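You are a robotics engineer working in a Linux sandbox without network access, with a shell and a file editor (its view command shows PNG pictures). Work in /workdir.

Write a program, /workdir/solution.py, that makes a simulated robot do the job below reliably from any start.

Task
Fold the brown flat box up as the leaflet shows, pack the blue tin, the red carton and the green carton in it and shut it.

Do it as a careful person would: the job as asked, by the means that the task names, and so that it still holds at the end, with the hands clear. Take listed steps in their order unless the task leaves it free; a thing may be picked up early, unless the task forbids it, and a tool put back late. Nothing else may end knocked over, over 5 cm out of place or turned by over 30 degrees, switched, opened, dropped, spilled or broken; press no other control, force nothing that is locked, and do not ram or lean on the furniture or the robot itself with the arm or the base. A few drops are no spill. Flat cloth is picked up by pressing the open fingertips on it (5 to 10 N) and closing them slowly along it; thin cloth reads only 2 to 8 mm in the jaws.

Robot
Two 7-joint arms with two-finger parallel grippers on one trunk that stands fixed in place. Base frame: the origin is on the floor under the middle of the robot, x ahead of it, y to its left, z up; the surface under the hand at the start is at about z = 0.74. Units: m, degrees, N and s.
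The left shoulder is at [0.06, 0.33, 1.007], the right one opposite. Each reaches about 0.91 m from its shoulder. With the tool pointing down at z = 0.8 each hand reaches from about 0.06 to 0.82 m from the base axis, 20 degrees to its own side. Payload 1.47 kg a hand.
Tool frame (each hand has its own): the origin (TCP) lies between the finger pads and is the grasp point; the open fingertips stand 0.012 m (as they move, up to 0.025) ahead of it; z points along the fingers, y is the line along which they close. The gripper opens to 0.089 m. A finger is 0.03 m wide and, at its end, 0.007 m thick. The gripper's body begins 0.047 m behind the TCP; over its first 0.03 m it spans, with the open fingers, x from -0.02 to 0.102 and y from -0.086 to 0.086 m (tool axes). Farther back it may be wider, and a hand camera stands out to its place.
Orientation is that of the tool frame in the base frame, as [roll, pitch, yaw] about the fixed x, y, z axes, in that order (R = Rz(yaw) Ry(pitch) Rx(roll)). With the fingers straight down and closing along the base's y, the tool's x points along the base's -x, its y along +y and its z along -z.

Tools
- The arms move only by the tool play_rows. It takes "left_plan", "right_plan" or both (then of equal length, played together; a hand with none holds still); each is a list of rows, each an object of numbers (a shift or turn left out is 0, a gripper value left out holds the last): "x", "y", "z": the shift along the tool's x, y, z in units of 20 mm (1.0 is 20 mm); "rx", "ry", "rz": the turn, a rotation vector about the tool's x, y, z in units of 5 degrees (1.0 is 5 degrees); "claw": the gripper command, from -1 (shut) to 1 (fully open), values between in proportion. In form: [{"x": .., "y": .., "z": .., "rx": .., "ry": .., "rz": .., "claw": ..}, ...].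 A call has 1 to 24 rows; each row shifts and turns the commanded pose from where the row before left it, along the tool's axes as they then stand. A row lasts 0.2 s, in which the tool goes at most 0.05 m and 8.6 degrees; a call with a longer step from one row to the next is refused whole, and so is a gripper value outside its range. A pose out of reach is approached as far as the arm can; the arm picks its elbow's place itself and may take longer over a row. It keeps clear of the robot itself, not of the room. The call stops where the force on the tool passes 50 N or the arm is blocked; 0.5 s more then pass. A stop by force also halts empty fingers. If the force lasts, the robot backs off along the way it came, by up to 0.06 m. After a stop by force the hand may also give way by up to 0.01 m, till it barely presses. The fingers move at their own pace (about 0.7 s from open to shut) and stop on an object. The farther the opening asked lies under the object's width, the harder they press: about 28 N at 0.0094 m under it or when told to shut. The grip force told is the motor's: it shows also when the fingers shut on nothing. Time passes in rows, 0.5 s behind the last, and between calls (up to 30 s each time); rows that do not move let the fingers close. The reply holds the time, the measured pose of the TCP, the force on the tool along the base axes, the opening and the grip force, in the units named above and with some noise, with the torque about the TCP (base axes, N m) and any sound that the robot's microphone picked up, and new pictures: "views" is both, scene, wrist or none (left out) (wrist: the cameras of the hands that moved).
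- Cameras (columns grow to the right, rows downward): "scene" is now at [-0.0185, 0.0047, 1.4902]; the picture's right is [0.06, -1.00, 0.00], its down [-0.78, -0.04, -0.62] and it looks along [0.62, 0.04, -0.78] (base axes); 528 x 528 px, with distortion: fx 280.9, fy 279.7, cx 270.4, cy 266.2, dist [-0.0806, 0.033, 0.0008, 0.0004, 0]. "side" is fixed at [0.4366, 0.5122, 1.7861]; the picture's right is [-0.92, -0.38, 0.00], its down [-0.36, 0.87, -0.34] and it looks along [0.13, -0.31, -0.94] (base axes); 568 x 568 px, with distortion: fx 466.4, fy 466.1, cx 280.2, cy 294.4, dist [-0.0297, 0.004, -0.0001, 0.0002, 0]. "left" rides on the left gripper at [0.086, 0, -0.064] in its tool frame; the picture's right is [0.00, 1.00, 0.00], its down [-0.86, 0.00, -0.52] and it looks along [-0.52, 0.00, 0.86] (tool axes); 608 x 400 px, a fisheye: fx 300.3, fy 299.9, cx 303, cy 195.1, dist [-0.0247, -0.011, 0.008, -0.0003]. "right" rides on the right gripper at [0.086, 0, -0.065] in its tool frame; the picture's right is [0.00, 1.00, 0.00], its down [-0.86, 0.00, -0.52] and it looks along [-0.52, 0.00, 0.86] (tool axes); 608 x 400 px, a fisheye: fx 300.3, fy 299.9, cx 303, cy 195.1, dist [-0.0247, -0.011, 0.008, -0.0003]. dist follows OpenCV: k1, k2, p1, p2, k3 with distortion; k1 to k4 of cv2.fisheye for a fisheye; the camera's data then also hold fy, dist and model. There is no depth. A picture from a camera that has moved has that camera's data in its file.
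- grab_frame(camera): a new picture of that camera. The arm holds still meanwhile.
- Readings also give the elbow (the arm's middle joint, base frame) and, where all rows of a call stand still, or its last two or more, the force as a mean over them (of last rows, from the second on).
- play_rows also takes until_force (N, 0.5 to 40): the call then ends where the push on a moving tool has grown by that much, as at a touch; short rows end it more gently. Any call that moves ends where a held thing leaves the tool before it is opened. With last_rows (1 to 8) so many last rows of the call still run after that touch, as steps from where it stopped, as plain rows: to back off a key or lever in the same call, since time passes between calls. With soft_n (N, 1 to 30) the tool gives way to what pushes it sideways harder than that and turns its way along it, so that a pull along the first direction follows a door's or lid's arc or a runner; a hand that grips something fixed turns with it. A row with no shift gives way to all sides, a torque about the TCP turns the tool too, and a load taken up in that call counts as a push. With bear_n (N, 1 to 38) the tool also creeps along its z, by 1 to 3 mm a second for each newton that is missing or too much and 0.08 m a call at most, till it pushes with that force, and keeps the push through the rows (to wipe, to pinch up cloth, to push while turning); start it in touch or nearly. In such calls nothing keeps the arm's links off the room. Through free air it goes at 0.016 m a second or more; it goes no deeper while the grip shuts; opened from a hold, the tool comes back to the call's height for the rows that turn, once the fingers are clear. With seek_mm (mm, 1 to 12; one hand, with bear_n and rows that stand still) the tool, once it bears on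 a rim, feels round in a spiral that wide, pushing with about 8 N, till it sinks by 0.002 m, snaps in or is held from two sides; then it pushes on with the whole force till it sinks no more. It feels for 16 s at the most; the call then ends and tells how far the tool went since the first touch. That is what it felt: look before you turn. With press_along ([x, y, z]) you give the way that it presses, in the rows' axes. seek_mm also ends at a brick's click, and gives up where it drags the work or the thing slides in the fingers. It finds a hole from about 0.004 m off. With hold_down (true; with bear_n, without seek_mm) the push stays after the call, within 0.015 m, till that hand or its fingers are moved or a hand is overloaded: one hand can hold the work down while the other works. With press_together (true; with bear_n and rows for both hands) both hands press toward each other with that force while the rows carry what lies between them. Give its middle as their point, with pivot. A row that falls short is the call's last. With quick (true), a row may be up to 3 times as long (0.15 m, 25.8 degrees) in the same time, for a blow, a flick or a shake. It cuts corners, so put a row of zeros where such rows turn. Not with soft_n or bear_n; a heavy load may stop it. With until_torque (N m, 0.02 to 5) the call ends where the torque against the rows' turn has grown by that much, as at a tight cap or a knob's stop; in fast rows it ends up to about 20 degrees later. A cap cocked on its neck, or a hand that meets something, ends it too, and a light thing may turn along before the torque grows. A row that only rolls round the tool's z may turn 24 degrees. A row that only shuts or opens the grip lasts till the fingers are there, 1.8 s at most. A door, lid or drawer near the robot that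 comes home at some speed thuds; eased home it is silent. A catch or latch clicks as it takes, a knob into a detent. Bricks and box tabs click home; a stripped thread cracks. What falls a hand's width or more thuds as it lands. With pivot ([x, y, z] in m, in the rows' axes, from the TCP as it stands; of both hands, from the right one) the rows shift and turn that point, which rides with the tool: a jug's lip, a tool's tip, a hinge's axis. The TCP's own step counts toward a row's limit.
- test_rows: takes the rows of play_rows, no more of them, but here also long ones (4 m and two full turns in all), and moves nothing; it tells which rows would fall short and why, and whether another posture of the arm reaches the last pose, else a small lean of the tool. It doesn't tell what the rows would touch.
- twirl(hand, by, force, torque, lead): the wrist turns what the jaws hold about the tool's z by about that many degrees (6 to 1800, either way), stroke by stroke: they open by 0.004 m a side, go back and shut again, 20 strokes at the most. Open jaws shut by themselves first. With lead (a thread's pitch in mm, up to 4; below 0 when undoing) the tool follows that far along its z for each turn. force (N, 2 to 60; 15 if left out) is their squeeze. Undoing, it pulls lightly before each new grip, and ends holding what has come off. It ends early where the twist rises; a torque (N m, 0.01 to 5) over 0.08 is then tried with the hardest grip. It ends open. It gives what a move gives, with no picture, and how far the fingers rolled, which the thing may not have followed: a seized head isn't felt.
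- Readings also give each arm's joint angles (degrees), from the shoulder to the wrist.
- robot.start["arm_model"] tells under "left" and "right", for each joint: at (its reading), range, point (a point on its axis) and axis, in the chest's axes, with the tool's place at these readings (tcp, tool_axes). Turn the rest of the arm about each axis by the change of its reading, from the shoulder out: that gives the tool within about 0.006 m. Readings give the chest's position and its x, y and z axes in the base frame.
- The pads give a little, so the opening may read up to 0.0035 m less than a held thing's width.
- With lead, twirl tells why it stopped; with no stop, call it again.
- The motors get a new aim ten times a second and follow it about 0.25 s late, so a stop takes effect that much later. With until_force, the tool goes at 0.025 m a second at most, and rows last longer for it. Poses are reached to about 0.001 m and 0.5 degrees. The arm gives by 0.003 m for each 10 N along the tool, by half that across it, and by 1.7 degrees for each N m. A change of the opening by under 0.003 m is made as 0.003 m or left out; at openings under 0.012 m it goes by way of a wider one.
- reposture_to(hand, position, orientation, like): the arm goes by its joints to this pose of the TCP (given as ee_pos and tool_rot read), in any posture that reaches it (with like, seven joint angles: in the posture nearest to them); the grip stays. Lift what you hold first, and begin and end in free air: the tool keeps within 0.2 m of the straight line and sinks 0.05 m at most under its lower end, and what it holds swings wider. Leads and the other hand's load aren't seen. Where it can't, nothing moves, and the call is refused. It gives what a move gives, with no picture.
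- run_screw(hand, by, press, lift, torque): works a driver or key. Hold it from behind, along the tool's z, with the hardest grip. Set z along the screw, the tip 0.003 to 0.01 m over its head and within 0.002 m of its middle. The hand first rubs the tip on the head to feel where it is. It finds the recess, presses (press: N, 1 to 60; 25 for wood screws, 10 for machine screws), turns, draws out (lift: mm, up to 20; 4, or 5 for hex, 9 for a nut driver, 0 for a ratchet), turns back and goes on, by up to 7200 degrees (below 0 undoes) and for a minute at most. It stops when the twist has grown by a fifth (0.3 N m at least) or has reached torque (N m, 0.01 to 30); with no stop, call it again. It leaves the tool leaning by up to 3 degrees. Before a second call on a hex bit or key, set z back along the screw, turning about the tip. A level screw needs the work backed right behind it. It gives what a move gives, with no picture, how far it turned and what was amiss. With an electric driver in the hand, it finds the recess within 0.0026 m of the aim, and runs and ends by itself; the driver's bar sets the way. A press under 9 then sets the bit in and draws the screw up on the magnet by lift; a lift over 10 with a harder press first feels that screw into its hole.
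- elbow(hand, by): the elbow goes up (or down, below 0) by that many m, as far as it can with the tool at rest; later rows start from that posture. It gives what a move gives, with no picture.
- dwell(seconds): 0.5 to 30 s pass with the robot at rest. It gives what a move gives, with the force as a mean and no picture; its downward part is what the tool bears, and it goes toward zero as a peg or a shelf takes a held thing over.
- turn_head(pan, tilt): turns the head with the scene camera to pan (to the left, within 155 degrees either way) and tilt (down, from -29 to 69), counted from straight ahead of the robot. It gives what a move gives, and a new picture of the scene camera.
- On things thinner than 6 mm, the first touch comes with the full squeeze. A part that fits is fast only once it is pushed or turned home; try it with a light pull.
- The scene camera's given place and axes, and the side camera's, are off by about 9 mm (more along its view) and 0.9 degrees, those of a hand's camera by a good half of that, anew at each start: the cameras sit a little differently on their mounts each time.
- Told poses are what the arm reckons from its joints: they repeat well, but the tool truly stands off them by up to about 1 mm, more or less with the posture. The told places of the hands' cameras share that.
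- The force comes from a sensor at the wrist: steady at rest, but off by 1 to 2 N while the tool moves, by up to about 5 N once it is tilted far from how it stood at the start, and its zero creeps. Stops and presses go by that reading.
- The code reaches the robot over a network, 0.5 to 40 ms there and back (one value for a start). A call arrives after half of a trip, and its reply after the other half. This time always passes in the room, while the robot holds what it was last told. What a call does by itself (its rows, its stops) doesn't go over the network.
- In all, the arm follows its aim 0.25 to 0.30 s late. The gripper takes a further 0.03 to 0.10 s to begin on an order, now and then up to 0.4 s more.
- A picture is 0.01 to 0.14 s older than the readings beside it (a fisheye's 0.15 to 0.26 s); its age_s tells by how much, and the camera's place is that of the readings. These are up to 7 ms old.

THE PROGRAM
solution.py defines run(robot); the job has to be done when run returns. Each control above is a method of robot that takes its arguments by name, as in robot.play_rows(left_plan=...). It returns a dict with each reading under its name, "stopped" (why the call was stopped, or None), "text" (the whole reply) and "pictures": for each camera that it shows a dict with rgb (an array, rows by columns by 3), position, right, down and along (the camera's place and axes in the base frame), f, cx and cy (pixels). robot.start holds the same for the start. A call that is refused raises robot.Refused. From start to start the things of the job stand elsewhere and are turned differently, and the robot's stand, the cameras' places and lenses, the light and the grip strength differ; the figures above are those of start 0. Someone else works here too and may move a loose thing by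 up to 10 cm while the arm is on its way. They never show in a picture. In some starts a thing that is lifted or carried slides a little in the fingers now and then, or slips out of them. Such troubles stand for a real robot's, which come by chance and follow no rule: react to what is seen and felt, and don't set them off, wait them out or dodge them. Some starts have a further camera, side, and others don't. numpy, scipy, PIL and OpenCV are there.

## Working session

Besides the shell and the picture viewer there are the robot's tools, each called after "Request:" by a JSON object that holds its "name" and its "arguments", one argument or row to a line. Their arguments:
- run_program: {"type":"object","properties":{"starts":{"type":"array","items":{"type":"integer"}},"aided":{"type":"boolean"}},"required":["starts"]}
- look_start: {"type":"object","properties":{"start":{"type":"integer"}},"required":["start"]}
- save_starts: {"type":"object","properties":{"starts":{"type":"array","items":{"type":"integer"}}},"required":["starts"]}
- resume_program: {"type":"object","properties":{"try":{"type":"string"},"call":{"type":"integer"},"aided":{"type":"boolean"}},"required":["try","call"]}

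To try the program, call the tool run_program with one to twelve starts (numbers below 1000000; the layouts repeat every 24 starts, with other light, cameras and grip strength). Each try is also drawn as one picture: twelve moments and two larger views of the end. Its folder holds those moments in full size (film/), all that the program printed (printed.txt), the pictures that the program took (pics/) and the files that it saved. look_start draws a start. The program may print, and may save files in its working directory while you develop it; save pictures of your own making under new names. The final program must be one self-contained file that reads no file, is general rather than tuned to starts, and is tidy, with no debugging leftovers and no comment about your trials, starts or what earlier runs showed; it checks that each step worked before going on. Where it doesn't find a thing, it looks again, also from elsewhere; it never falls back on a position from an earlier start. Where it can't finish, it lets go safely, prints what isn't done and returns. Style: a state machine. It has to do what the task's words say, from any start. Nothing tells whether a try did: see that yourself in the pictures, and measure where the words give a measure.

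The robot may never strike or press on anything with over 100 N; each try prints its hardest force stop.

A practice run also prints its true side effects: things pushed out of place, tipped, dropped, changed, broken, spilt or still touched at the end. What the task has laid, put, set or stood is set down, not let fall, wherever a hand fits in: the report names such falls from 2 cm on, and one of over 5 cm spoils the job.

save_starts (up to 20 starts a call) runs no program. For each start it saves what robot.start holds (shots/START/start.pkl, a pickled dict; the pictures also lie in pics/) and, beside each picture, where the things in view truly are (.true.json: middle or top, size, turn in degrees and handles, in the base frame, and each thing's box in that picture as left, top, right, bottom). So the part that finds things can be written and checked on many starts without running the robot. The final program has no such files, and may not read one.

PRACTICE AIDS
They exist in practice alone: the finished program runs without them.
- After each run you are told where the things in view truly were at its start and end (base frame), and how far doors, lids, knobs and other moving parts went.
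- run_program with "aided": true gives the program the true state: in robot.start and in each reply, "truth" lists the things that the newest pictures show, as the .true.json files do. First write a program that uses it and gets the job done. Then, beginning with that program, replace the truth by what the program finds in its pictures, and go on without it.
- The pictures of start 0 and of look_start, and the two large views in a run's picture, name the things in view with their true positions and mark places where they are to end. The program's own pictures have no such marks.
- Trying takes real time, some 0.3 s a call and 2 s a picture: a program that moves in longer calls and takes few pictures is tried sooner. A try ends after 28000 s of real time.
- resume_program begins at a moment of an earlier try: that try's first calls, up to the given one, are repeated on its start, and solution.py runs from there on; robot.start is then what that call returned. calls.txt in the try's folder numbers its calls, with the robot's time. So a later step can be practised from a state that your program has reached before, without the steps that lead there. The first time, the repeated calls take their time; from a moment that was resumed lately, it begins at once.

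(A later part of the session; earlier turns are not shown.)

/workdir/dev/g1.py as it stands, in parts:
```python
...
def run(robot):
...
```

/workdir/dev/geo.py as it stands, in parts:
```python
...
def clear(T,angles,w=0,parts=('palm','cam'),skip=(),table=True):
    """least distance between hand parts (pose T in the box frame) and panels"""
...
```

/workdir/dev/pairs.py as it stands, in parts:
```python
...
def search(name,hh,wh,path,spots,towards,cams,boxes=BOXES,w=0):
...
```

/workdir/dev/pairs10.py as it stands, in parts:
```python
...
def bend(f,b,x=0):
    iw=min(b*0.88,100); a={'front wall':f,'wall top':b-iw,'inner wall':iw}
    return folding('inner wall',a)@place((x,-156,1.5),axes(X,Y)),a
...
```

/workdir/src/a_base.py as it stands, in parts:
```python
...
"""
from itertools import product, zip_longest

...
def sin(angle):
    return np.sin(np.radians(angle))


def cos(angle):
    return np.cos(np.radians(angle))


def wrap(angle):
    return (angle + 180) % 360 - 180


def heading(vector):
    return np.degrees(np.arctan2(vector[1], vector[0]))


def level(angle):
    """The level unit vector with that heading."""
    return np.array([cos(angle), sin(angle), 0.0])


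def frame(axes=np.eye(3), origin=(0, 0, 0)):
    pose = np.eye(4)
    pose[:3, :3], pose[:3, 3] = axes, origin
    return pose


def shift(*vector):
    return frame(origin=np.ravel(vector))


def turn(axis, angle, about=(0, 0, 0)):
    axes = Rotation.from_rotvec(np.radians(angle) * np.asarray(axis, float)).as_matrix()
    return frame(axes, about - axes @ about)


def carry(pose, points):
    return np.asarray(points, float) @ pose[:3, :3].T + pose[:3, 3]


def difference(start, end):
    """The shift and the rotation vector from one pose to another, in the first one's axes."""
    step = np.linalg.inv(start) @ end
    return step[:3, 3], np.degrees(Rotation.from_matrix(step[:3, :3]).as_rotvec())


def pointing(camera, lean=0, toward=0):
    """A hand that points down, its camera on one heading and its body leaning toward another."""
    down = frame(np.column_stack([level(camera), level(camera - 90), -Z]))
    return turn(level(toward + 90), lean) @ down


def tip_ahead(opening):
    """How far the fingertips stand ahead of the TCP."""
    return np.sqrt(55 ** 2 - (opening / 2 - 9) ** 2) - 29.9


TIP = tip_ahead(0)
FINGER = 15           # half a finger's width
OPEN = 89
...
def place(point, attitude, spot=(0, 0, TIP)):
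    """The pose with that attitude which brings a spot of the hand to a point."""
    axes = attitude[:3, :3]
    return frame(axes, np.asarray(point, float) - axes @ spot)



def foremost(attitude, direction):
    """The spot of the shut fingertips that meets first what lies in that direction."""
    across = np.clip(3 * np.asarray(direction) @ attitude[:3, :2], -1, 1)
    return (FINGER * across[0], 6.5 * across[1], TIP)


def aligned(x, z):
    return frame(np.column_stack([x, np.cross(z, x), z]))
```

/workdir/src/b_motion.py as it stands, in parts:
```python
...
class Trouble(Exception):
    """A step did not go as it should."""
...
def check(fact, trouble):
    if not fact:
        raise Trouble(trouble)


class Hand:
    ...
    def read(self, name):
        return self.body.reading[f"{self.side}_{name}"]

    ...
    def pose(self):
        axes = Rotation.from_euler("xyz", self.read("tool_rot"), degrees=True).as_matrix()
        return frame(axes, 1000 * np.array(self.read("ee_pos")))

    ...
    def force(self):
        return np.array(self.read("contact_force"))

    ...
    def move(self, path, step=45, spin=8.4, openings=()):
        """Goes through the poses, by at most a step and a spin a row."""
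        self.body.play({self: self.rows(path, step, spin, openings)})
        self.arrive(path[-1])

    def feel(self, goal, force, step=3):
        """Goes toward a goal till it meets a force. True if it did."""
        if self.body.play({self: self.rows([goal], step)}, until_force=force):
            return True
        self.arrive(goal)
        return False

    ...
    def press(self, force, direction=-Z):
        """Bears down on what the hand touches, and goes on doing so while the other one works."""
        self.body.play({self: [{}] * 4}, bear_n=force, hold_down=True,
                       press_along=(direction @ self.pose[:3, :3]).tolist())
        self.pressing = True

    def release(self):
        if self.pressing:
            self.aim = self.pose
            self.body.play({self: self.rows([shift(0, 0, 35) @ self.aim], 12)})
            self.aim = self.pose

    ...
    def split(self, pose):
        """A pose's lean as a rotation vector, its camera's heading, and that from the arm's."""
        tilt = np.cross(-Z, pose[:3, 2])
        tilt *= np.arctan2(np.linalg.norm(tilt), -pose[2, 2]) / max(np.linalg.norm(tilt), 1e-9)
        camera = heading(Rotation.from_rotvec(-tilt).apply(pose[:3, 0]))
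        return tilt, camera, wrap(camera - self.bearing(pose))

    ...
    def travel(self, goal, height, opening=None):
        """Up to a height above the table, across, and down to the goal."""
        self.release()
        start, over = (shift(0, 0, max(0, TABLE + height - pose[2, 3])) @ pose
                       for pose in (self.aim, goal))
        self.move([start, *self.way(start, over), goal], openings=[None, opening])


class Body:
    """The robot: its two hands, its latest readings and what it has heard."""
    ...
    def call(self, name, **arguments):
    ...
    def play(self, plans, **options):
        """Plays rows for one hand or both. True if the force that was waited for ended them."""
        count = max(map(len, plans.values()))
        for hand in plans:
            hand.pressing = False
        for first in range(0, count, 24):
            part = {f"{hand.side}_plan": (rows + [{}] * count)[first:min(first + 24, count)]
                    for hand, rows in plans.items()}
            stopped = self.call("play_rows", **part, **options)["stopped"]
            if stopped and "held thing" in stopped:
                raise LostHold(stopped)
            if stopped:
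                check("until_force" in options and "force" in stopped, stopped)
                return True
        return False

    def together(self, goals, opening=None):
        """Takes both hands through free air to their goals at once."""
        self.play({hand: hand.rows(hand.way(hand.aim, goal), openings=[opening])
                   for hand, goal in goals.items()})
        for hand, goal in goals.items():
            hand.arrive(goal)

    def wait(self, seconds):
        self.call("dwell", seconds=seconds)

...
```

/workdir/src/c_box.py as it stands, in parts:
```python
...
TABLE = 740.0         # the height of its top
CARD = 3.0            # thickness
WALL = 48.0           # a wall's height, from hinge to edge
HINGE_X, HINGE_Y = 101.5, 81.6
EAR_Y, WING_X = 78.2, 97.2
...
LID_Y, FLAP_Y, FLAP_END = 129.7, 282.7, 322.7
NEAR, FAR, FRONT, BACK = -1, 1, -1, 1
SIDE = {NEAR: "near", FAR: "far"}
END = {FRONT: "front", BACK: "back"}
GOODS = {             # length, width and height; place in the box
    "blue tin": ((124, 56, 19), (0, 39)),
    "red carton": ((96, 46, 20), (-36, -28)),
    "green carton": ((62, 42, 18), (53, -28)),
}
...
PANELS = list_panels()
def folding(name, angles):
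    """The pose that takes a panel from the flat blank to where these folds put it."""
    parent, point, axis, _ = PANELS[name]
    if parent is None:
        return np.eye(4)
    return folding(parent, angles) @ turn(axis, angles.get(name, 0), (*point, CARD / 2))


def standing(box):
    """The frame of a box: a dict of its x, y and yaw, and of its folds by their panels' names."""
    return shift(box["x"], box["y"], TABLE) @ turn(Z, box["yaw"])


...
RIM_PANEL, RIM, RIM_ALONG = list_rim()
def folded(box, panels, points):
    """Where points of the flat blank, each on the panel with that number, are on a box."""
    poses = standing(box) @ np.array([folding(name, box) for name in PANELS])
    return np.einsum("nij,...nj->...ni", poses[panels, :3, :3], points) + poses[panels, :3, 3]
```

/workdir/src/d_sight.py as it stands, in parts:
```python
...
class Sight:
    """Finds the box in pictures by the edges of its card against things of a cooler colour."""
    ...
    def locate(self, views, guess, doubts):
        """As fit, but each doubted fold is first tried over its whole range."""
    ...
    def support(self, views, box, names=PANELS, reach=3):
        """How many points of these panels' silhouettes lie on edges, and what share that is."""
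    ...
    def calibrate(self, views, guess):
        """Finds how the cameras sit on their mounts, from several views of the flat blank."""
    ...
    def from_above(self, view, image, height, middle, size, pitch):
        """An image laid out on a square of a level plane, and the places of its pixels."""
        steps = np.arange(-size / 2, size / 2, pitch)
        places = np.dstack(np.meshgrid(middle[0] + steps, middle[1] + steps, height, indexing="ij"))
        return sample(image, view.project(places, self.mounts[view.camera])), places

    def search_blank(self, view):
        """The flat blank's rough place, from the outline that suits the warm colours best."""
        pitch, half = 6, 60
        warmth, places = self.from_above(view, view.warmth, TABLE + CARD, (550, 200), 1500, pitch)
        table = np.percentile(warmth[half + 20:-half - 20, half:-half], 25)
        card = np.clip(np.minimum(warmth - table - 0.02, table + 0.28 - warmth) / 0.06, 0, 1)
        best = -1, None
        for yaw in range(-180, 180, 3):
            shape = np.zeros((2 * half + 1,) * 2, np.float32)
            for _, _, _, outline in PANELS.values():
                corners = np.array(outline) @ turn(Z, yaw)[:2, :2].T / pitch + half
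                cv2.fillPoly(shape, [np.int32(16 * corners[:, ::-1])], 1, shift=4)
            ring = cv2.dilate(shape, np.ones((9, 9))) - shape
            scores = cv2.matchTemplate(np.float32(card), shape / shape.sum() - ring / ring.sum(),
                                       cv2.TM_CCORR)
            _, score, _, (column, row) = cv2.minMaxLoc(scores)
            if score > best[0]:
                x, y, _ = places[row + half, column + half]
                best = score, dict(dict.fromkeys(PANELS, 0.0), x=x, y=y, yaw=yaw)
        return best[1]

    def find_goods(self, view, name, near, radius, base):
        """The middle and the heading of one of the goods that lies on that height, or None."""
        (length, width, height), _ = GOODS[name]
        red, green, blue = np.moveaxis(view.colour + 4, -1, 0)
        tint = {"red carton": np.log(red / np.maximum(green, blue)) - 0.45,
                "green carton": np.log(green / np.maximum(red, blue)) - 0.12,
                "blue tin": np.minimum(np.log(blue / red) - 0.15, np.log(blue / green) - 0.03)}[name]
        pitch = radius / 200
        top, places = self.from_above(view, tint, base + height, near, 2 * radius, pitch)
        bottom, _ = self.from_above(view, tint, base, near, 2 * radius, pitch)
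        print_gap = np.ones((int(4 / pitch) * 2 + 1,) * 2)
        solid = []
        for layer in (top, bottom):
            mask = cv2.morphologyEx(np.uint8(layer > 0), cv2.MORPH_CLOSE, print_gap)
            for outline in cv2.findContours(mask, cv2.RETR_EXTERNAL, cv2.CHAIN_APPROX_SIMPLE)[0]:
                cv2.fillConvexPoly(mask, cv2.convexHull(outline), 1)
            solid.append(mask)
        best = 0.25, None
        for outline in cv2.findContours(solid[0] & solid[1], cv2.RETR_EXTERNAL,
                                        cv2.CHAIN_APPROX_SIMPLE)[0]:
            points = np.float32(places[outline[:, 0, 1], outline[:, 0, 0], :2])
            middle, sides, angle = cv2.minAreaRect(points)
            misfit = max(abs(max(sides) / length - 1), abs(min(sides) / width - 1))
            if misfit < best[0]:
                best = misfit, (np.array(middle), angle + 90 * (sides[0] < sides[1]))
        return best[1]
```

```bash
cd /workdir && sed -i 's/check("until_force" in options and "force" in stopped, stopped)/check("as was asked" in stopped, stopped)/' src/b_motion.py && grep -h "fold_e\|fold_ear" runs/017_start16/log.txt | cut -c1-170 | head -9; cat > src/f_job.py <<'E'


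# ----------------------------------------------------------------- the job

PLACE = {"x": 6, "y": 6, "yaw": 2}                # how far a box may be from where it was left
LID = dict(PLACE, **{"lid": 12, "back wall": 12})


class Job:
    """The steps of the job. Each can be begun again once both hands have been taken clear."""

    def __init__(self, robot):
        self.body = Body(robot)
        self.left, self.right = self.body.hands
        self.sight = Sight()
        self.box = self.room = None
        self.attempt = 0
        self.packed = {}

    # .... moving and looking in the box's frame

    def at(self, point, attitude, spot=(0, 0, TIP)):
        return standing(self.box) @ place(point, attitude, spot)

    def go(self, hand, pose, opening=None):
        """Takes a hand over the top of the box to a pose."""
        top = folded(self.box, RIM_PANEL, RIM)[:, 2].max() - TABLE
        hand.travel(pose, max(top, WALL) + 55, opening)

    def spared(self, hand, camera, point):
        """The camera's heading nearest to this one that doesn't wind the wrist up to its stop."""
        wrist = hand.split(self.at(point, pointing(camera)))[2]
        return camera + np.clip(wrist, -162, 162) - wrist

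    def look(self, hand, point, camera, doubts=PLACE, opening=None):
        """Measures the box with a hand's camera. Gives how far it is from where it was thought."""
        self.go(hand, self.at(point, pointing(self.spared(hand, camera, point))), opening)
        views = self.body.views(hand.side)
        box = self.sight.locate(views, self.box, doubts)
        hits, share = self.sight.support(views, box)
        check(hits > 25 and share > 0.4, "the box is not seen where it was")
        moved = np.hypot(box["x"] - self.box["x"], box["y"] - self.box["y"])
        self.box = box
        return moved

    def need(self, name, least, most=120):
        check(least <= self.box[name] <= most, f"the {name} stands at {self.box[name]:.0f} degrees")

    def hold(self, hand, spot, attitude, force):
        """Pins the box to the table with a fingertip on its floor."""
        if not hand.pressing:
            self.go(hand, self.at((*spot, CARD + 12), attitude), opening=0)
            check(hand.feel(self.at((*spot, CARD - 7), attitude), 3), "no floor under the finger")
            hand.press(force)

    def slide(self, hand, site):
        """Slides the box, which the hand grips by a wall, to a site."""
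        grip = np.linalg.inv(standing(self.box)) @ hand.aim
        path = [standing({name: self.box[name] + part * (site[name] - self.box[name])
                          for name in site}) @ grip for part in (0.25, 0.5, 0.75, 1)]
        hand.move(path, step=15, spin=4)
        self.box.update(site)

    def pry(self, hand, outward, hinge, length, along, camera, squeeze, angle):
        """Lifts a panel off the table by the friction of a fingertip pressed on its edge."""
        outward = level(outward)
        attitude = pointing(self.spared(hand, camera, outward * (hinge + length) + along))
        squeeze += 1.5 * self.attempt

        def at(reach, z):
            point = outward * (hinge + reach) + along + z * Z
            return self.at(point, attitude, foremost(attitude, -outward))

        self.go(hand, at(length - 8, 10), opening=0)
        free = hand.force[2]
        hand.move([at(length - 8, -1)], step=4)
        check(hand.force[2] - free > 1, "no card under the finger")
        low = hand.height - CARD + 0.3
        hand.move([at(length - 8, 6), at(length + 5, 6), at(length + 5, low)], step=7)
        arc = [((length - squeeze) * cos(a), low + (length - squeeze / 2) * sin(a))
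               for a in np.linspace(0, angle, 12)]
        hand.move([at(*arc[0])], step=4)
        hand.move([at(*point) for point in arc[1:]])
        reach, z = arc[-1]
        hand.move([at(reach + squeeze + 5, z), at(length + 5, z)], step=max(8, length / 8))

    def push_up(self, hand, outward, hinge, length, along, camera, top):
        """Pushes a panel whose edge is off the table upright. Gives the finger's poses."""
        outward = level(outward)
        attitude = pointing(self.spared(hand, camera, outward * (hinge + length) + along))

        def at(reach, z, aside=0):
            point = outward * (hinge + reach) + along + aside * Y + z * Z
            return self.at(point, attitude, foremost(attitude, -outward))

        hand.travel(at(length + 5, 3), 0, opening=0)
        hand.move([at((length - 2) * cos(a) + 1.5 * sin(a), np.clip(length * sin(a) - 10, 3, top))
                   for a in range(10, 91, 5)], step=20)
        return at

    # .... the steps

    def stand_back(self):
        """Both arms to a known posture, clear of the head camera's view."""
        self.body.together({hand: frame(pointing(hand.split(hand.pose)[1])[:3, :3],
                                        (330, 345 * hand.outward, TABLE + 380))
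                            for hand in self.body.hands}, OPEN)
        for hand in self.body.hands:
            self.body.call("reposture_to", hand=hand.side,
                           position=(hand.pose[:3, 3] / 1000).tolist(),
                           orientation=[180, 0, 60 * hand.outward],
                           like=[0, -45, 0, 130, 0, 90, 60])
            hand.aim = hand.pose

    def find_blank(self):
        self.stand_back()
        if self.attempt:
            self.body.call("turn_head", pan=20 * (-1) ** self.attempt + 10, tilt=55)
        views = self.body.views("scene")
        self.sight = Sight()
        self.box = self.sight.search(views[0], dict(dict.fromkeys(PANELS, 0.0), x=500, y=150, yaw=0),
                                     range(-180, 180, 3), 650)
        yaw = self.box["yaw"]
        for poses in (((0, 130, 210), 75 - yaw / 2), ((-20, -150, 210), -45 - yaw)), \
                     (((30, 40, 180), -45), ((-170, -60, 180), 150 - max(yaw, 0))):
            self.body.together({hand: self.at(point, pointing(camera))
                                for hand, (point, camera) in zip(self.body.hands, poses)})
            views += self.body.views("left", "right")
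        self.box = self.sight.calibrate(views, self.box)
        check(min(self.sight.support([view], self.box)[1] for view in views) > 0.4,
              "the flat box is not found")
        self.room = Room(self.sight, views[0], self.box)

    def fold_side(self, s):
        holder, hand = self.body.hands[::-s]
        name, outward = f"{SIDE[s]} side", 90 - 90 * s
        if s == NEAR:
            along, aside = -10, -25
            self.hold(holder, (30, 5), pointing(-45, 25, 45), 32)
        else:
            along, aside = -25, 60
            self.hold(holder, (-25, -25), pointing(-85, 20, 230), 32)
        moved = self.look(hand, (s * 165, along, 110), 180, dict(PLACE, **{name: 5}))
        check(moved < 12, "the box has been moved")
        if self.box[name] < 18:
            self.pry(hand, outward, HINGE_X, WALL, along * Y, 180, 11, 55)
        at = self.push_up(hand, outward, HINGE_X, WALL, along * Y, 180, 36)

        def over(a):
            return at(38 * cos(a) + 1.5 * sin(a), 1.5 + 38 * sin(a) - 1.5 * cos(a), aside)

        hand.move([at(1.5, 36, aside)] + [over(a) for a in (100, 110, 120, 130, 139)], step=15)
        self.body.wait(6)
        hand.move([over(a) for a in (120, 105, 90)] + [at(24, 38, aside)])
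        self.box[name] = 78
        self.look(hand, (s * 135, 20 * s + 20, 110), 110, dict(PLACE, **{name: 25}))
        self.need(name, 68, 95)

    def slide_blank(self):
        hand = self.right
        self.go(self.left, self.at((30, 200, 120), pointing(60)))
        self.go(hand, self.at((-HINGE_X - 4, 0, 20), pointing(90), (0, 0, 0)) @ shift(0, 0, -TIP), 45)
        hand.grip(0)
        check(1 < hand.opening < 6, "the near side is not between the fingers")
        self.box.update(zip("xy", carry(hand.aim, (0, 0, 0))[:2] + HINGE_X * level(self.box["yaw"])[:2]))
        self.slide(hand, self.room.site(self.box, FOLDING))
        hand.grip(40)

    def fold_ear(self, s, e):
        name = f"{SIDE[s]} {END[e]} ear"
        if e == BACK:
            hand, most = self.left, 160
            camera, lean = (90, 15) if s == FAR else (0, 33)
            self.hold(self.right, (-25, -25), pointing(-85, 20, 230), 32)
        else:
            hand, most, camera, lean = self.right, 145, -90, 15
            if not self.left.pressing:
                self.look(hand, (0, -150, 130), camera)
                self.hold(self.left, (0, 45), pointing(-30, 25, 90), 26)
        attitude = turn(Y, 5 * s) @ pointing(camera, lean, 90 * e)

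        def at(a, back=0):
            along, normal = np.array([[-s * sin(a), e * cos(a), 0], [s * cos(a), e * sin(a), 0]])
            point = (s * 104, e * EAR_Y, 20) + 38 * along + (1.5 + back) * normal
            return self.at(point, attitude, foremost(attitude, -normal) * np.array([1, 1.7, 1]) - 5 * Z)

        self.go(hand, at(0, 24), opening=0)
        hand.move([at(a) for a in (*range(0, most - 9, 15), most - 7, most)])
        self.body.wait(5)
        pushing = hand.force
        hand.move([at(a) for a in (135, 120, 105, 90, 70)])
        check(np.linalg.norm(pushing - hand.force) > 0.5, f"the {name} was not felt")
        self.box[name] = 0.58 * most

    def raise_front(self):
        hand = self.right
        self.hold(self.left, (0, 45), pointing(-30, 25, 90), 26)
        if self.box["front wall"] < 10:
            self.pry(hand, -90, HINGE_Y, 102, 0 * X, -90, 8, 42)
        at = self.push_up(hand, -90, HINGE_Y, 102, 0 * X, -90, 82)
        hand.move([at(40, 82), at(95, 90)], step=15)
        self.box["front wall"] = 40
        self.look(hand, (0, -170, 150), -45, dict(PLACE, **{"front wall": 15, "inner wall": 3}), 50)
        self.need("front wall", 25, 60)

    def bend_inner_wall(self):
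        """Breaks the crease of the inner wall, which the rolling alone wouldn't bend."""
        hand, rest = self.right, self.box["front wall"]
        self.hold(self.left, (0, 45), pointing(-30, 25, 90), 26)

        def at(front, bend, back=0):
            inner = min(0.87 * bend, 100)
            folds = {"front wall": front, "wall top": bend - inner, "inner wall": inner}
            return (standing(self.box) @ folding("inner wall", folds)
                    @ place((0, -156 - back, CARD / 2), aligned(X, Y)))

        begun = self.box["inner wall"] + self.box["wall top"]
        if begun < 50:
            self.go(hand, at(rest, begun, 40), opening=50)
            hand.move([at(rest, begun)], step=15)
            hand.grip(0)
            check(1 < hand.opening < 6, "the inner wall is not between the fingers")
            hand.move([at(rest * (1 - bend / 118), bend) for bend in np.linspace(begun, 120, 13)[1:]])
            self.body.wait(5)
            hand.move([at(0.8 * (120 - bend), bend) for bend in range(112, 63, -8)])
            hand.grip(30)
            hand.move([at(44, 64, 45)], step=15)
            self.box.update({"front wall": 38, "inner wall": 66})

    def roll_over(self):
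        """Takes the front wall and its inner wall between the fingers and closes them up."""
        hand = self.right
        self.hold(self.left, (0, 45), pointing(-30, 25, 90), 26)

        def jaws(outer, inner):
            span = np.subtract(inner, outer)
            opening = np.linalg.norm(span)
            spot = (0, opening / 2, tip_ahead(opening))
            return self.at((20, *outer), pointing(0, heading(span), -90), spot), opening

        def coax(goal, opening=None):
            for _ in range(3):
                with suppress(Trouble):
                    return hand.move([goal], step=5, spin=5, openings=[opening])

        self.go(hand, jaws((-170, 25), (-126, 101))[0], opening=88)
        hand.move([jaws((-125, 20), (-81, 96))[0]], step=10)
        hand.move([jaws((-82, 27), (-38, 103))[0]], step=6)
        path, openings = zip(*[jaws((-82, 27), inner)
                               for inner in np.linspace((-38, 103), (-49, 78), 8)[1:]])
        with suppress(LostHold):
            hand.move(path, step=2, spin=3, openings=openings)
        for tips in (((-82, 22), (-50, 58)), ((-82, 20), (-54, 40)),
                     ((-82.5, 20), (-60, 28)), ((-83, 19), (-67, 20))):
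            goal, opening = jaws(*tips)
            coax(shift(0, 0, -4) @ goal)
            coax(hand.aim, opening)
        self.box.update({"front wall": 90, "wall top": 55, "inner wall": 122})
        self.left.release()
        coax(jaws((-83, 17), (-70, 17))[0])
        coax(hand.aim, 0)
        coax(hand.aim, 18)
        coax(jaws((-83, 8), (-73, 8))[0])
        coax(hand.aim, 0)
        check(7 < hand.opening < 13, "the front wall is not doubled between the fingers")
        coax(hand.aim, 13)
        self.latch(coax)

    def latch(self, coax):
        """One hand presses the rolled wall down while the other eases its tabs into their slots."""
        ridge = pointing(100, 25, 100)
        clicks = self.body.clicks
        self.go(self.left, self.at((-68, -76, 66), ridge))
        self.left.move([self.at((-68, -76, 56), ridge)], step=5)
        self.left.press(28)
        for opening in (14, 12, 16, 14):
            if self.body.clicks < clicks + 2:
                coax(self.right.aim, 0)
                coax(self.right.aim, opening)
        self.left.release()
        check(self.body.clicks >= clicks + 2, "the tabs have not clicked home")
        self.box.update({"wall top": 81, "inner wall": 98, "near side": 89, "far side": 89,
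                         "near front ear": 90, "far front ear": 90})

    def pinch_tray(self):
        """The right hand keeps the tray in place by its front wall."""
        hand, grip = self.right, self.at((20, -78, 12), pointing(0))
        if np.linalg.norm(difference(hand.pose, grip)[0]) > 12:
            hand.travel(grip, 110, opening=30)
        if hand.opening > 11:
            hand.grip(0)
        check(7 < hand.opening < 13, "the front wall is not between the fingers")

    def slide_tray(self):
        self.go(self.left, self.at((0, 200, 130), pointing(60)))
        self.pinch_tray()
        self.slide(self.right, self.room.site(self.box, LIDDING))

    def look_at_lid(self, *panels):
        top = folded(self.box, RIM_PANEL, RIM)[:, 2].max() - TABLE
        self.look(self.left, (40, 200, top + 110), 0, dict(LID, **dict.fromkeys(panels, 15)), 60)

    def sweep_back_wall(self, seconds):
        """Goes in under the lid and pushes the back wall upright. Gives the finger's poses."""
        hand = self.left

        def at(y, z, lean=25):
            return self.at((0, y, z), pointing(90, lean, 90), (-FINGER, 0, TIP))

        def arc(a, radius, lean):
            return at(HINGE_Y + radius * cos(a), 1.5 + radius * sin(a), lean)

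        end = carry(folding("lid", self.box), (0, FLAP_Y, 0))
        low = np.clip(end[2] - 22, 6, 60)
        start = max(heading((176, low)) + 4, 12)
        self.go(hand, at(end[1] + 45, low, 40), opening=0)
        hand.move([at(255, low, 40), arc(start, 176, 40), arc(25, 174, 40), arc(40, 170, 35),
                   arc(55, 165, 30), arc(70, 160, 25), arc(85, 150, 25), arc(88, 110, 25),
                   arc(86, 75, 25)], step=15)
        hand.move([at(84, 44)], step=10)
        self.body.wait(seconds)
        return at

    def raise_back(self):
        hand = self.left
        self.pinch_tray()
        self.look_at_lid()
        if carry(folding("lid", self.box), (0, FLAP_Y, 0))[2] < 30:
            self.pry(hand, 90, HINGE_Y, FLAP_END - HINGE_Y, 0 * X, 90, 5, 50)
            self.box.update({"back wall": 12, "lid": 10})
            self.look_at_lid()
            check(carry(folding("lid", self.box), (0, FLAP_Y, 0))[2] > 30, "the lid has not lifted")
        at = self.sweep_back_wall(2)
        hand.move([at(100, 44, 30), at(135, 45, 35), at(230, 80, 35), at(300, 120)], step=20)
        self.box.update({"back wall": 40, "lid": 10})
        self.look_at_lid()
        self.need("back wall", 20)

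    def on_lid(self, back, point, attitude, spot=(0, 0, TIP)):
        """A pose at a point of the flat lid, with the back wall at some angle."""
        folds = dict(self.box, **{"back wall": back})
        return standing(self.box) @ folding("lid", folds) @ place(point, attitude, spot)

    def bend_wing(self, s):
        hand, name = self.left, f"{SIDE[s]} wing"
        rest, begun = self.box["back wall"], max(self.box[name], 0)
        raised = max(rest, 72 - self.box["lid"])

        def at(a, back=0):
            late = np.clip((a - 70) / 55, 0, 1)
            tilt, wing = 6 + 29 * late, s * X * cos(a) + Z * sin(a)
            point = (s * WING_X, LID_Y + 122 - 8 * late + back, CARD / 2) + (27 + 5 * late) * wing
            return self.on_lid(np.interp(a, (begun, begun + 60), (rest, raised)), point, aligned(
                Y * sin(tilt) - wing * cos(tilt), -Y * cos(tilt) - wing * sin(tilt)))

        if begun < 55:
            self.pinch_tray()
            self.go(hand, at(begun, 50), opening=60)
            hand.move([at(begun)], step=15)
            hand.grip(0)
            check(1 < hand.opening < 6, f"the {name} is not between the fingers")
            hand.move([at(a) for a in np.r_[np.arange(begun + 7, 71, 7), 75:131:5]])
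            self.body.wait(2)
            hand.move([at(a) for a in range(123, 70, -7)])
            hand.grip(30)
            hand.move([at(74, 60)], step=15)
            self.box[name] = 72
            self.look_at_lid(name)
            self.need(name, 55)

    def bend_flap(self):
        hand = self.left
        rest, begun = self.box["back wall"], max(self.box["flap"], 0)

        def at(a, back, off=0):
            flap = Y * cos(a) + Z * sin(a)
            return self.on_lid(back, (55, FLAP_Y, CARD / 2) + (16 + off) * flap, aligned(X, -flap))

        def lowered(a):
            return max(10 - self.box["lid"], rest - (a - begun) / 2)

        if begun < 60:
            self.pinch_tray()
            self.go(hand, at(begun, rest, 45), opening=60)
            hand.move([at(begun, rest)], step=15)
            hand.grip(0)
            check(1 < hand.opening < 6, "the flap is not between the fingers")
            hand.move([at(a, lowered(a)) for a in np.linspace(begun, 122, 18)[1:]])
            self.body.wait(5)
            hand.move([at(a, lowered(122) + 0.3 * (122 - a)) for a in range(115, 70, -7)])
            hand.grip(30)
            hand.move([at(73, lowered(122) + 15, 60)], step=15)
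            self.box.update({"flap": 72, "back wall": 12})
            self.look_at_lid("flap")
            self.need("flap", 60)

    def flatten_wing(self, s):
        """Presses a wing down on the lid, so that it springs back no farther than upright."""
        hand, name, attitude = self.left, f"{SIDE[s]} wing", pointing(90)

        def at(a, raised, out=0):
            folds = {panel: raised * self.box[panel] for panel in ("back wall", "lid")}
            point = carry(folding("lid", folds), (s * (WING_X + out + 31 * cos(a) + 1.5 * sin(a)),
                                                  LID_Y + 85, 1.5 + 31 * sin(a) - 1.5 * cos(a)))
            return self.at(point, attitude, foremost(attitude, -s * X))

        self.pinch_tray()
        self.go(hand, at(min(self.box[name], 78), 1, 14), opening=0)
        hand.move([at(90, 1), at(105, 0.7), at(120, 0.3), at(135, 0), at(148, 0, -2), at(160, 0, -3)],
                  step=8)
        self.body.wait(5)
        hand.move([at(135, 0), at(110, 0.5), at(90, 1), at(78, 1, 8)], step=15)
        self.box[name] = 90
        self.look_at_lid(name)
        self.need(name, 83)

    def seek(self, name):
        """Finds one of the goods, and leaves the right hand over it. Gives its middle and heading."""
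        hand = self.right
        size = GOODS[name][0]
        found = self.room.goods.get(name)
        for _ in range(3):
            if found:
                camera = wrap(2 * (found[1] - 25)) / 2 + 25
                hand.travel(place((*found[0], TABLE + 90), pointing(camera)), 115, size[1] + 16)
                seen = self.sight.find_goods(self.body.views("right")[0], name, found[0], 180)
                if seen and np.linalg.norm(seen[0] - found[0]) < 25:
                    return seen
                found = seen
            else:
                hand.travel(place((330, -345, TABLE + 300), pointing(-60)), 115)
                for view in self.body.views("scene", "right"):
                    found = found or self.sight.find_goods(view, name, (450, -50), 400)
            self.room.goods[name] = found
        raise Trouble(f"the {name} is not found")

    def pack(self, name):
        hand = self.right
        (_, width, height), spot = GOODS[name]
        tips = (0, 0, tip_ahead(width))
        if hand.opening < 20:
            hand.grip(30)
        self.go(self.left, self.at((0, 260, 200), pointing(60)))
        middle, yaw = self.seek(name)
        attitude = pointing(wrap(2 * (yaw - 25)) / 2 + 25)
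        hand.move([place((*middle, TABLE + 32), attitude, tips)], step=25)
        hand.feel(place((*middle, TABLE - 2), attitude, tips), 2)
        check(hand.height < 11, f"the fingers don't go down beside the {name}")
        hand.move([place((*middle, TABLE + hand.height + height - 11), attitude, tips)], step=10)
        hand.grip(width - 7)
        check(abs(hand.opening - width) < 4, f"the {name} is not between the fingers")
        down = self.at((*spot, CARD + height - 11), pointing(0), tips)
        hand.travel(shift(0, 0, 8) @ down, 85)
        check(abs(hand.opening - width) < 4, f"the {name} has slipped out")
        hand.feel(shift(0, 0, -6) @ down, 2)
        hand.grip(width + 5)
        hand.move([shift(0, 0, 90) @ down], step=25)
        seen = self.sight.find_goods(self.body.views("right")[0], name, down[:2, 3], 150)
        self.room.goods[name] = seen
        check(seen and np.linalg.norm(seen[0] - down[:2, 3]) < 7
              and abs(wrap(2 * (seen[1] - self.box["yaw"]))) < 12, f"the {name} is out of its place")

    def shut(self):
        left, right = self.body.hands

        def stop(y, z, lean):
            return self.at((0, y, z), pointing(-90, lean, -90), (-FINGER, 0, TIP))

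        def closing(a):
            return at(HINGE_Y - 85 * sin(a) + 1.5 * cos(a), 49.5 + 85 * cos(a) + 1.5 * sin(a))

        self.look_at_lid()
        right.travel(stop(-77, 66, 35), 115, opening=0)
        check(right.feel(stop(-77, 44, 35), 3), "no front wall under the finger")
        right.press(22)
        right.release()
        right.move([stop(-69, 64, 35)])
        check(right.feel(stop(-69, 48, 35), 3), "no front wall under the finger")
        right.move([shift(0, 0, -4) @ right.aim])
        at = self.sweep_back_wall(5)
        left.move([at(100, 44, 30), at(135, 60, 35), at(140, 110, 35), at(110, 125, 30), at(83, 130)],
                  step=15)
        left.move([closing(a) for a in range(5, 41, 5)])
        for a in (50, 60, 64):
            check(not left.feel(closing(a), 12, step=5), "the lid's wings don't go in")
        right.move([shift(0, 0, 3) @ right.aim, stop(-69, 58, 8)], step=5, spin=5)
        for a in (70, 75):
            check(not left.feel(closing(a), 12, step=5), "the flap doesn't go in")
        right.move([stop(-109, 83, 8)], step=10)
        left.move([closing(a) for a in (80, 84, 87)], step=4)
        self.body.wait(8)
        left.move([at(0, 70)], step=5)
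        self.box.update({"back wall": 88, "lid": 89, "flap": 90})
        right.travel(self.at((-40, -220, 130), pointing(-60)), 115)
        self.look(left, (-20, 60, 150), 45, LID)
        check(self.box["back wall"] + self.box["lid"] > 172, "the lid stands open")
E
cat > src/g_run.py <<'E'


# ------------------------------------------------------- the state machine

STEPS = [
    ("find the flat box", Job.find_blank),
    ("fold the near side", Job.fold_side, NEAR),
    ("slide the blank into free room", Job.slide_blank),
    ("fold the far side", Job.fold_side, FAR),
    ("fold the far back ear", Job.fold_ear, FAR, BACK),
    ("fold the near back ear", Job.fold_ear, NEAR, BACK),
    ("fold the far front ear", Job.fold_ear, FAR, FRONT),
    ("fold the near front ear", Job.fold_ear, NEAR, FRONT),
    ("raise the front wall", Job.raise_front),
    ("bend the inner wall", Job.bend_inner_wall),
    ("roll the front wall over", Job.roll_over),
    ("slide the tray", Job.slide_tray),
    ("raise the back wall", Job.raise_back),
    ("bend the near wing", Job.bend_wing, NEAR),
    ("bend the far wing", Job.bend_wing, FAR),
    ("fold the flap", Job.bend_flap),
    ("fold the far wing", Job.flatten_wing, FAR),
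    ("fold the near wing", Job.flatten_wing, NEAR),
    ("pack the blue tin", Job.pack, "blue tin"),
    ("pack the red carton", Job.pack, "red carton"),
    ("pack the green carton", Job.pack, "green carton"),
    ("shut the lid", Job.shut),
]
E
python3 - <<'E'
s=open('src/d_sight.py').read()
a=s.index('    def search_blank'); b=s.index('    def find_goods')
s=s[:a]+'''    def search(self, view, box, yaws, radius):
        """The box's rough place, from where its shape suits the picture's warm colours best."""
        pitch, half = 6, 65
        middle = np.array([box["x"], box["y"]])
        warmth, places = self.from_above(view, view.warmth, TABLE, middle,
                                         2 * (radius + half * pitch), pitch)
        table = np.percentile(warmth[np.linalg.norm(places[..., :2] - (550, 100), axis=2) < 350], 25)
        card = np.clip(np.minimum(warmth - table - 0.02, table + 0.28 - warmth) / 0.06, 0, 1)
        eye, best = view.pose[:3, 3], (-1, None)
        for yaw in yaws:
            rays = folded(dict(box, yaw=yaw), RIM_PANEL, RIM) - eye
            cast = (eye + rays * (TABLE - eye[2]) / rays[:, 2:])[:, :2] - middle
            shape = np.zeros((2 * half + 1,) * 2, np.float32)
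            for number in range(len(PANELS)):
                outline = cast[RIM_PANEL == number, ::-1] / pitch + half
                cv2.fillPoly(shape, [np.int32(16 * outline)], 1, shift=4)
            ring = cv2.dilate(shape, np.ones((9, 9))) - shape
            scores = cv2.matchTemplate(np.float32(card), shape / shape.sum() - ring / ring.sum(),
                                       cv2.TM_CCORR)
            _, score, _, (column, row) = cv2.minMaxLoc(scores)
            if score > best[0]:
                x, y, _ = places[row + half, column + half]
                best = score, dict(box, x=x, y=y, yaw=yaw)
        return best[1]

'''+s[b:]
s=s.replace("def find_goods(self, view, name, near, radius, base):","def find_goods(self, view, name, near, radius, base=TABLE + 4):")
open('src/d_sight.py','w').write(s)
E
sed -i 's/^from itertools import product/from contextlib import suppress\nfrom itertools import product/' src/a_base.py
```

```text
== step 5 j.fold_ear(L, 1, 1, 90, 15); j.fold_ear(
17 travel/fold_ear t95 L[139.7 86.4 66.4] F[-0.1 0.1 -0.1] r[-23.9 -24.6  7. ] F[-3.7 -1.2 28.9]   | box[ 0.2 -0. ] -0.0
18 travel/fold_ear t98 L[140.3 113.9 15.1] F[0.1 -0.3 0. ] r[-23.9 -24.6  7. ] F[-3.7 -1. 28.9]   | box[ 0.4 -0. ] 0.1
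19 fold_e/<module> t101 L[68.8 60.4 12.3] F[-0.6 0.4 0.1] r[-23.8 -24.6  7. ] F[-3.8 -0.9 29. ]   | RS=77 RBE=139 box[ 0.4 -0. ] 0.1
20 fold_e/<module> t106 l[69.4 60.3 12.6] F[-0.6 0.4 0.2] r[-23.7 -24.5  7. ] F[-3.5 -0.9 28.8]   | box[ 0.4 -0. ] 0.1
21 fold_e/<module> t108 L[78.7 105.  10.5] F[0. 0.3 0.2] r[-23.7 -24.5  7. ] F[-3.6 -1.2 29.1]   | RBE=81 box[ 0.4 -0. ] 0.1
22 travel/fold_ear t112 L[-143.6 112.6  15.6] F[0.2 0.5 0. ] r[-23.8 -24.5  7. ] F[-3.2 -0.4 27.9]   | box[ 0.6 -0. ] 0.1
23 fold_e/<module> t114 L[-64.1 55.  10.8] F[0.8 0.4 0.1] r[-23.6 -24.5  7. ] F[-3.6 -0.8 28.5]   | LS=75 LBE=141 box[ 0.6 -0. ] 0.1
24 fold_e/<module> t120 l[-64.3 54.9 10.9] F[1. 0.3 0.3] r[-23.6 -24.5  7. ] F[-3.6 -1. 28.8]   | box[ 0.6 -0. ] 0.1
```

```bash
cd /workdir && ls -la . src dev && cat B && cat L && wc -l src/* dev/*.py
```

```text
.:
total 80
drwxr-xr-x  9 agent agent  4096 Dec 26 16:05 .
drwxr-xr-x 22 root  root   4096 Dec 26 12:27 ..
-rwxr-xr-x  1 agent agent   164 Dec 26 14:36 B
-rwxr-xr-x  1 agent agent   349 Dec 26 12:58 L
drwxr-xr-x  2 agent agent  4096 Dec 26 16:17 dev
-rw-r--r--  1 agent agent   701 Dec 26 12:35 mont.py
drwxr-xr-x  2 agent agent  4096 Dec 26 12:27 pics
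drwxr-xr-x 49 agent agent  4096 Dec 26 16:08 runs
drwxr-xr-x 26 agent agent  4096 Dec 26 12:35 shots
-rw-r--r--  1 agent agent 15706 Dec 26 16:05 solution.py
drwxr-xr-x  2 agent agent  4096 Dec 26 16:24 src
drwxr-xr-x  3 agent agent  4096 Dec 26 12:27 start0
drwxr-xr-x  2 agent agent  4096 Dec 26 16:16 v
-rw-r--r--  1 agent agent   990 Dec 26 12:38 vis.py

dev:
total 180
drwxr-xr-x 2 agent agent  4096 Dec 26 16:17 .
drwxr-xr-x 9 agent agent  4096 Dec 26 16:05 ..
-rw-r--r-- 1 agent agent   222 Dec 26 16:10 data.py
-rw-r--r-- 1 agent agent  3332 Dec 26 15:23 debug.py
-rw-r--r-- 1 agent agent  5641 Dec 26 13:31 e1.py
-rw-r--r-- 1 agent agent 12499 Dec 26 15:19 e2.py
-rw-r--r-- 1 agent agent 13531 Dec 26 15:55 e3.py
-rw-r--r-- 1 agent agent  1805 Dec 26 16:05 g1.py
-rw-r--r-- 1 agent agent  2133 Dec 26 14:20 geo.py
-rw-r--r-- 1 agent agent  2974 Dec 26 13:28 kin.py
-rw-r--r-- 1 agent agent   692 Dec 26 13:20 layouts.py
-rw-r--r-- 1 agent agent  4532 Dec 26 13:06 lib0.py
-rw-r--r-- 1 agent agent   623 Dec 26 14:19 o1.py
-rw-r--r-- 1 agent agent   802 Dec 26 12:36 p1.py
-rw-r--r-- 1 agent agent  1401 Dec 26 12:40 p2.py
-rw-r--r-- 1 agent agent   871 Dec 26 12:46 p3.py
-rw-r--r-- 1 agent agent  1262 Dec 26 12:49 p4.py
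-rw-r--r-- 1 agent agent   968 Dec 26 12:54 p5.py
-rw-r--r-- 1 agent agent  1016 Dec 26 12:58 p6.py
-rw-r--r-- 1 agent agent  1226 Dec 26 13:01 p7.py
-rw-r--r-- 1 agent agent  1093 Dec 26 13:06 p8.py
-rw-r--r-- 1 agent agent  2071 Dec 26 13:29 pairs.py
-rw-r--r-- 1 agent agent  1525 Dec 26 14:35 pairs10.py
-rw-r--r-- 1 agent agent   694 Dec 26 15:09 pairs11.py
-rw-r--r-- 1 agent agent   983 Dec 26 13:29 pairs2.py
-rw-r--r-- 1 agent agent   863 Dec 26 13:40 pairs3.py
-rw-r--r-- 1 agent agent  1447 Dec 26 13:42 pairs4.py
-rw-r--r-- 1 agent agent  1466 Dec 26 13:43 pairs5.py
-rw-r--r-- 1 agent agent  1503 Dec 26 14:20 pairs6.py
-rw-r--r-- 1 agent agent  1478 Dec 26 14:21 pairs7.py
-rw-r--r-- 1 agent agent  1265 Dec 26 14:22 pairs8.py
-rw-r--r-- 1 agent agent  2125 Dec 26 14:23 pairs9.py
-rw-r--r-- 1 agent agent   956 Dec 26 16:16 t1.py
-rw-r--r-- 1 agent agent   939 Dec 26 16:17 t2.py
-rw-r--r-- 1 agent agent   740 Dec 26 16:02 tab.py
-rw-r--r-- 1 agent agent   818 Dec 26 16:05 tab2.py
-rw-r--r-- 1 agent agent   967 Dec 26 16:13 vlib.py

src:
total 64
drwxr-xr-x 2 agent agent  4096 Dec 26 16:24 .
drwxr-xr-x 9 agent agent  4096 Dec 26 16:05 ..
-rw-r--r-- 1 agent agent  2724 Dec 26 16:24 a_base.py
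-rw-r--r-- 1 agent agent  7750 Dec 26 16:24 b_motion.py
-rw-r--r-- 1 agent agent  3985 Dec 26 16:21 c_box.py
-rw-r--r-- 1 agent agent 12153 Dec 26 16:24 d_sight.py
-rw-r--r-- 1 agent agent 23669 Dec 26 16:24 f_job.py
-rw-r--r-- 1 agent agent  1177 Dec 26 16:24 g_run.py
#!/bin/bash
cd /workdir; cat src/a_base.py src/b_motion.py src/c_box.py dev/debug.py dev/$1.py > solution.py && python3 -c "import solution" && rm -f log.txt; date
#!/bin/bash
# show the logs of the newest run (all its starts); args: run prefix (or -), grep pattern
N=$1; if [ -z "$N" ] || [ "$N" = - ]; then N=$(ls /workdir/runs | tail -1 | cut -d_ -f1); fi
for D in /workdir/runs/${N}*; do [ -d $D ] || continue; echo "## $D"; F=$(find $D -name log.txt); [ -n "$F" ] && grep -E "${2:-.}" $F | cut -c1-250; done
    96 src/a_base.py
   187 src/b_motion.py
    90 src/c_box.py
   218 src/d_sight.py
   496 src/f_job.py
    28 src/g_run.py
     5 dev/data.py
    54 dev/debug.py
   113 dev/e1.py
   236 dev/e2.py
   251 dev/e3.py
    33 dev/g1.py
    42 dev/geo.py
    51 dev/kin.py
    15 dev/layouts.py
    79 dev/lib0.py
    14 dev/o1.py
    21 dev/p1.py
    28 dev/p2.py
    23 dev/p3.py
    27 dev/p4.py
    20 dev/p5.py
    21 dev/p6.py
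    24 dev/p7.py
    20 dev/p8.py
    40 dev/pairs.py
    31 dev/pairs10.py
    13 dev/pairs11.py
    11 dev/pairs2.py
    15 dev/pairs3.py
    21 dev/pairs4.py
    22 dev/pairs5.py
    29 dev/pairs6.py
    28 dev/pairs7.py
    19 dev/pairs8.py
    36 dev/pairs9.py
    18 dev/t1.py
    16 dev/t2.py
    12 dev/tab.py
    11 dev/tab2.py
    14 dev/vlib.py
  2528 total
```

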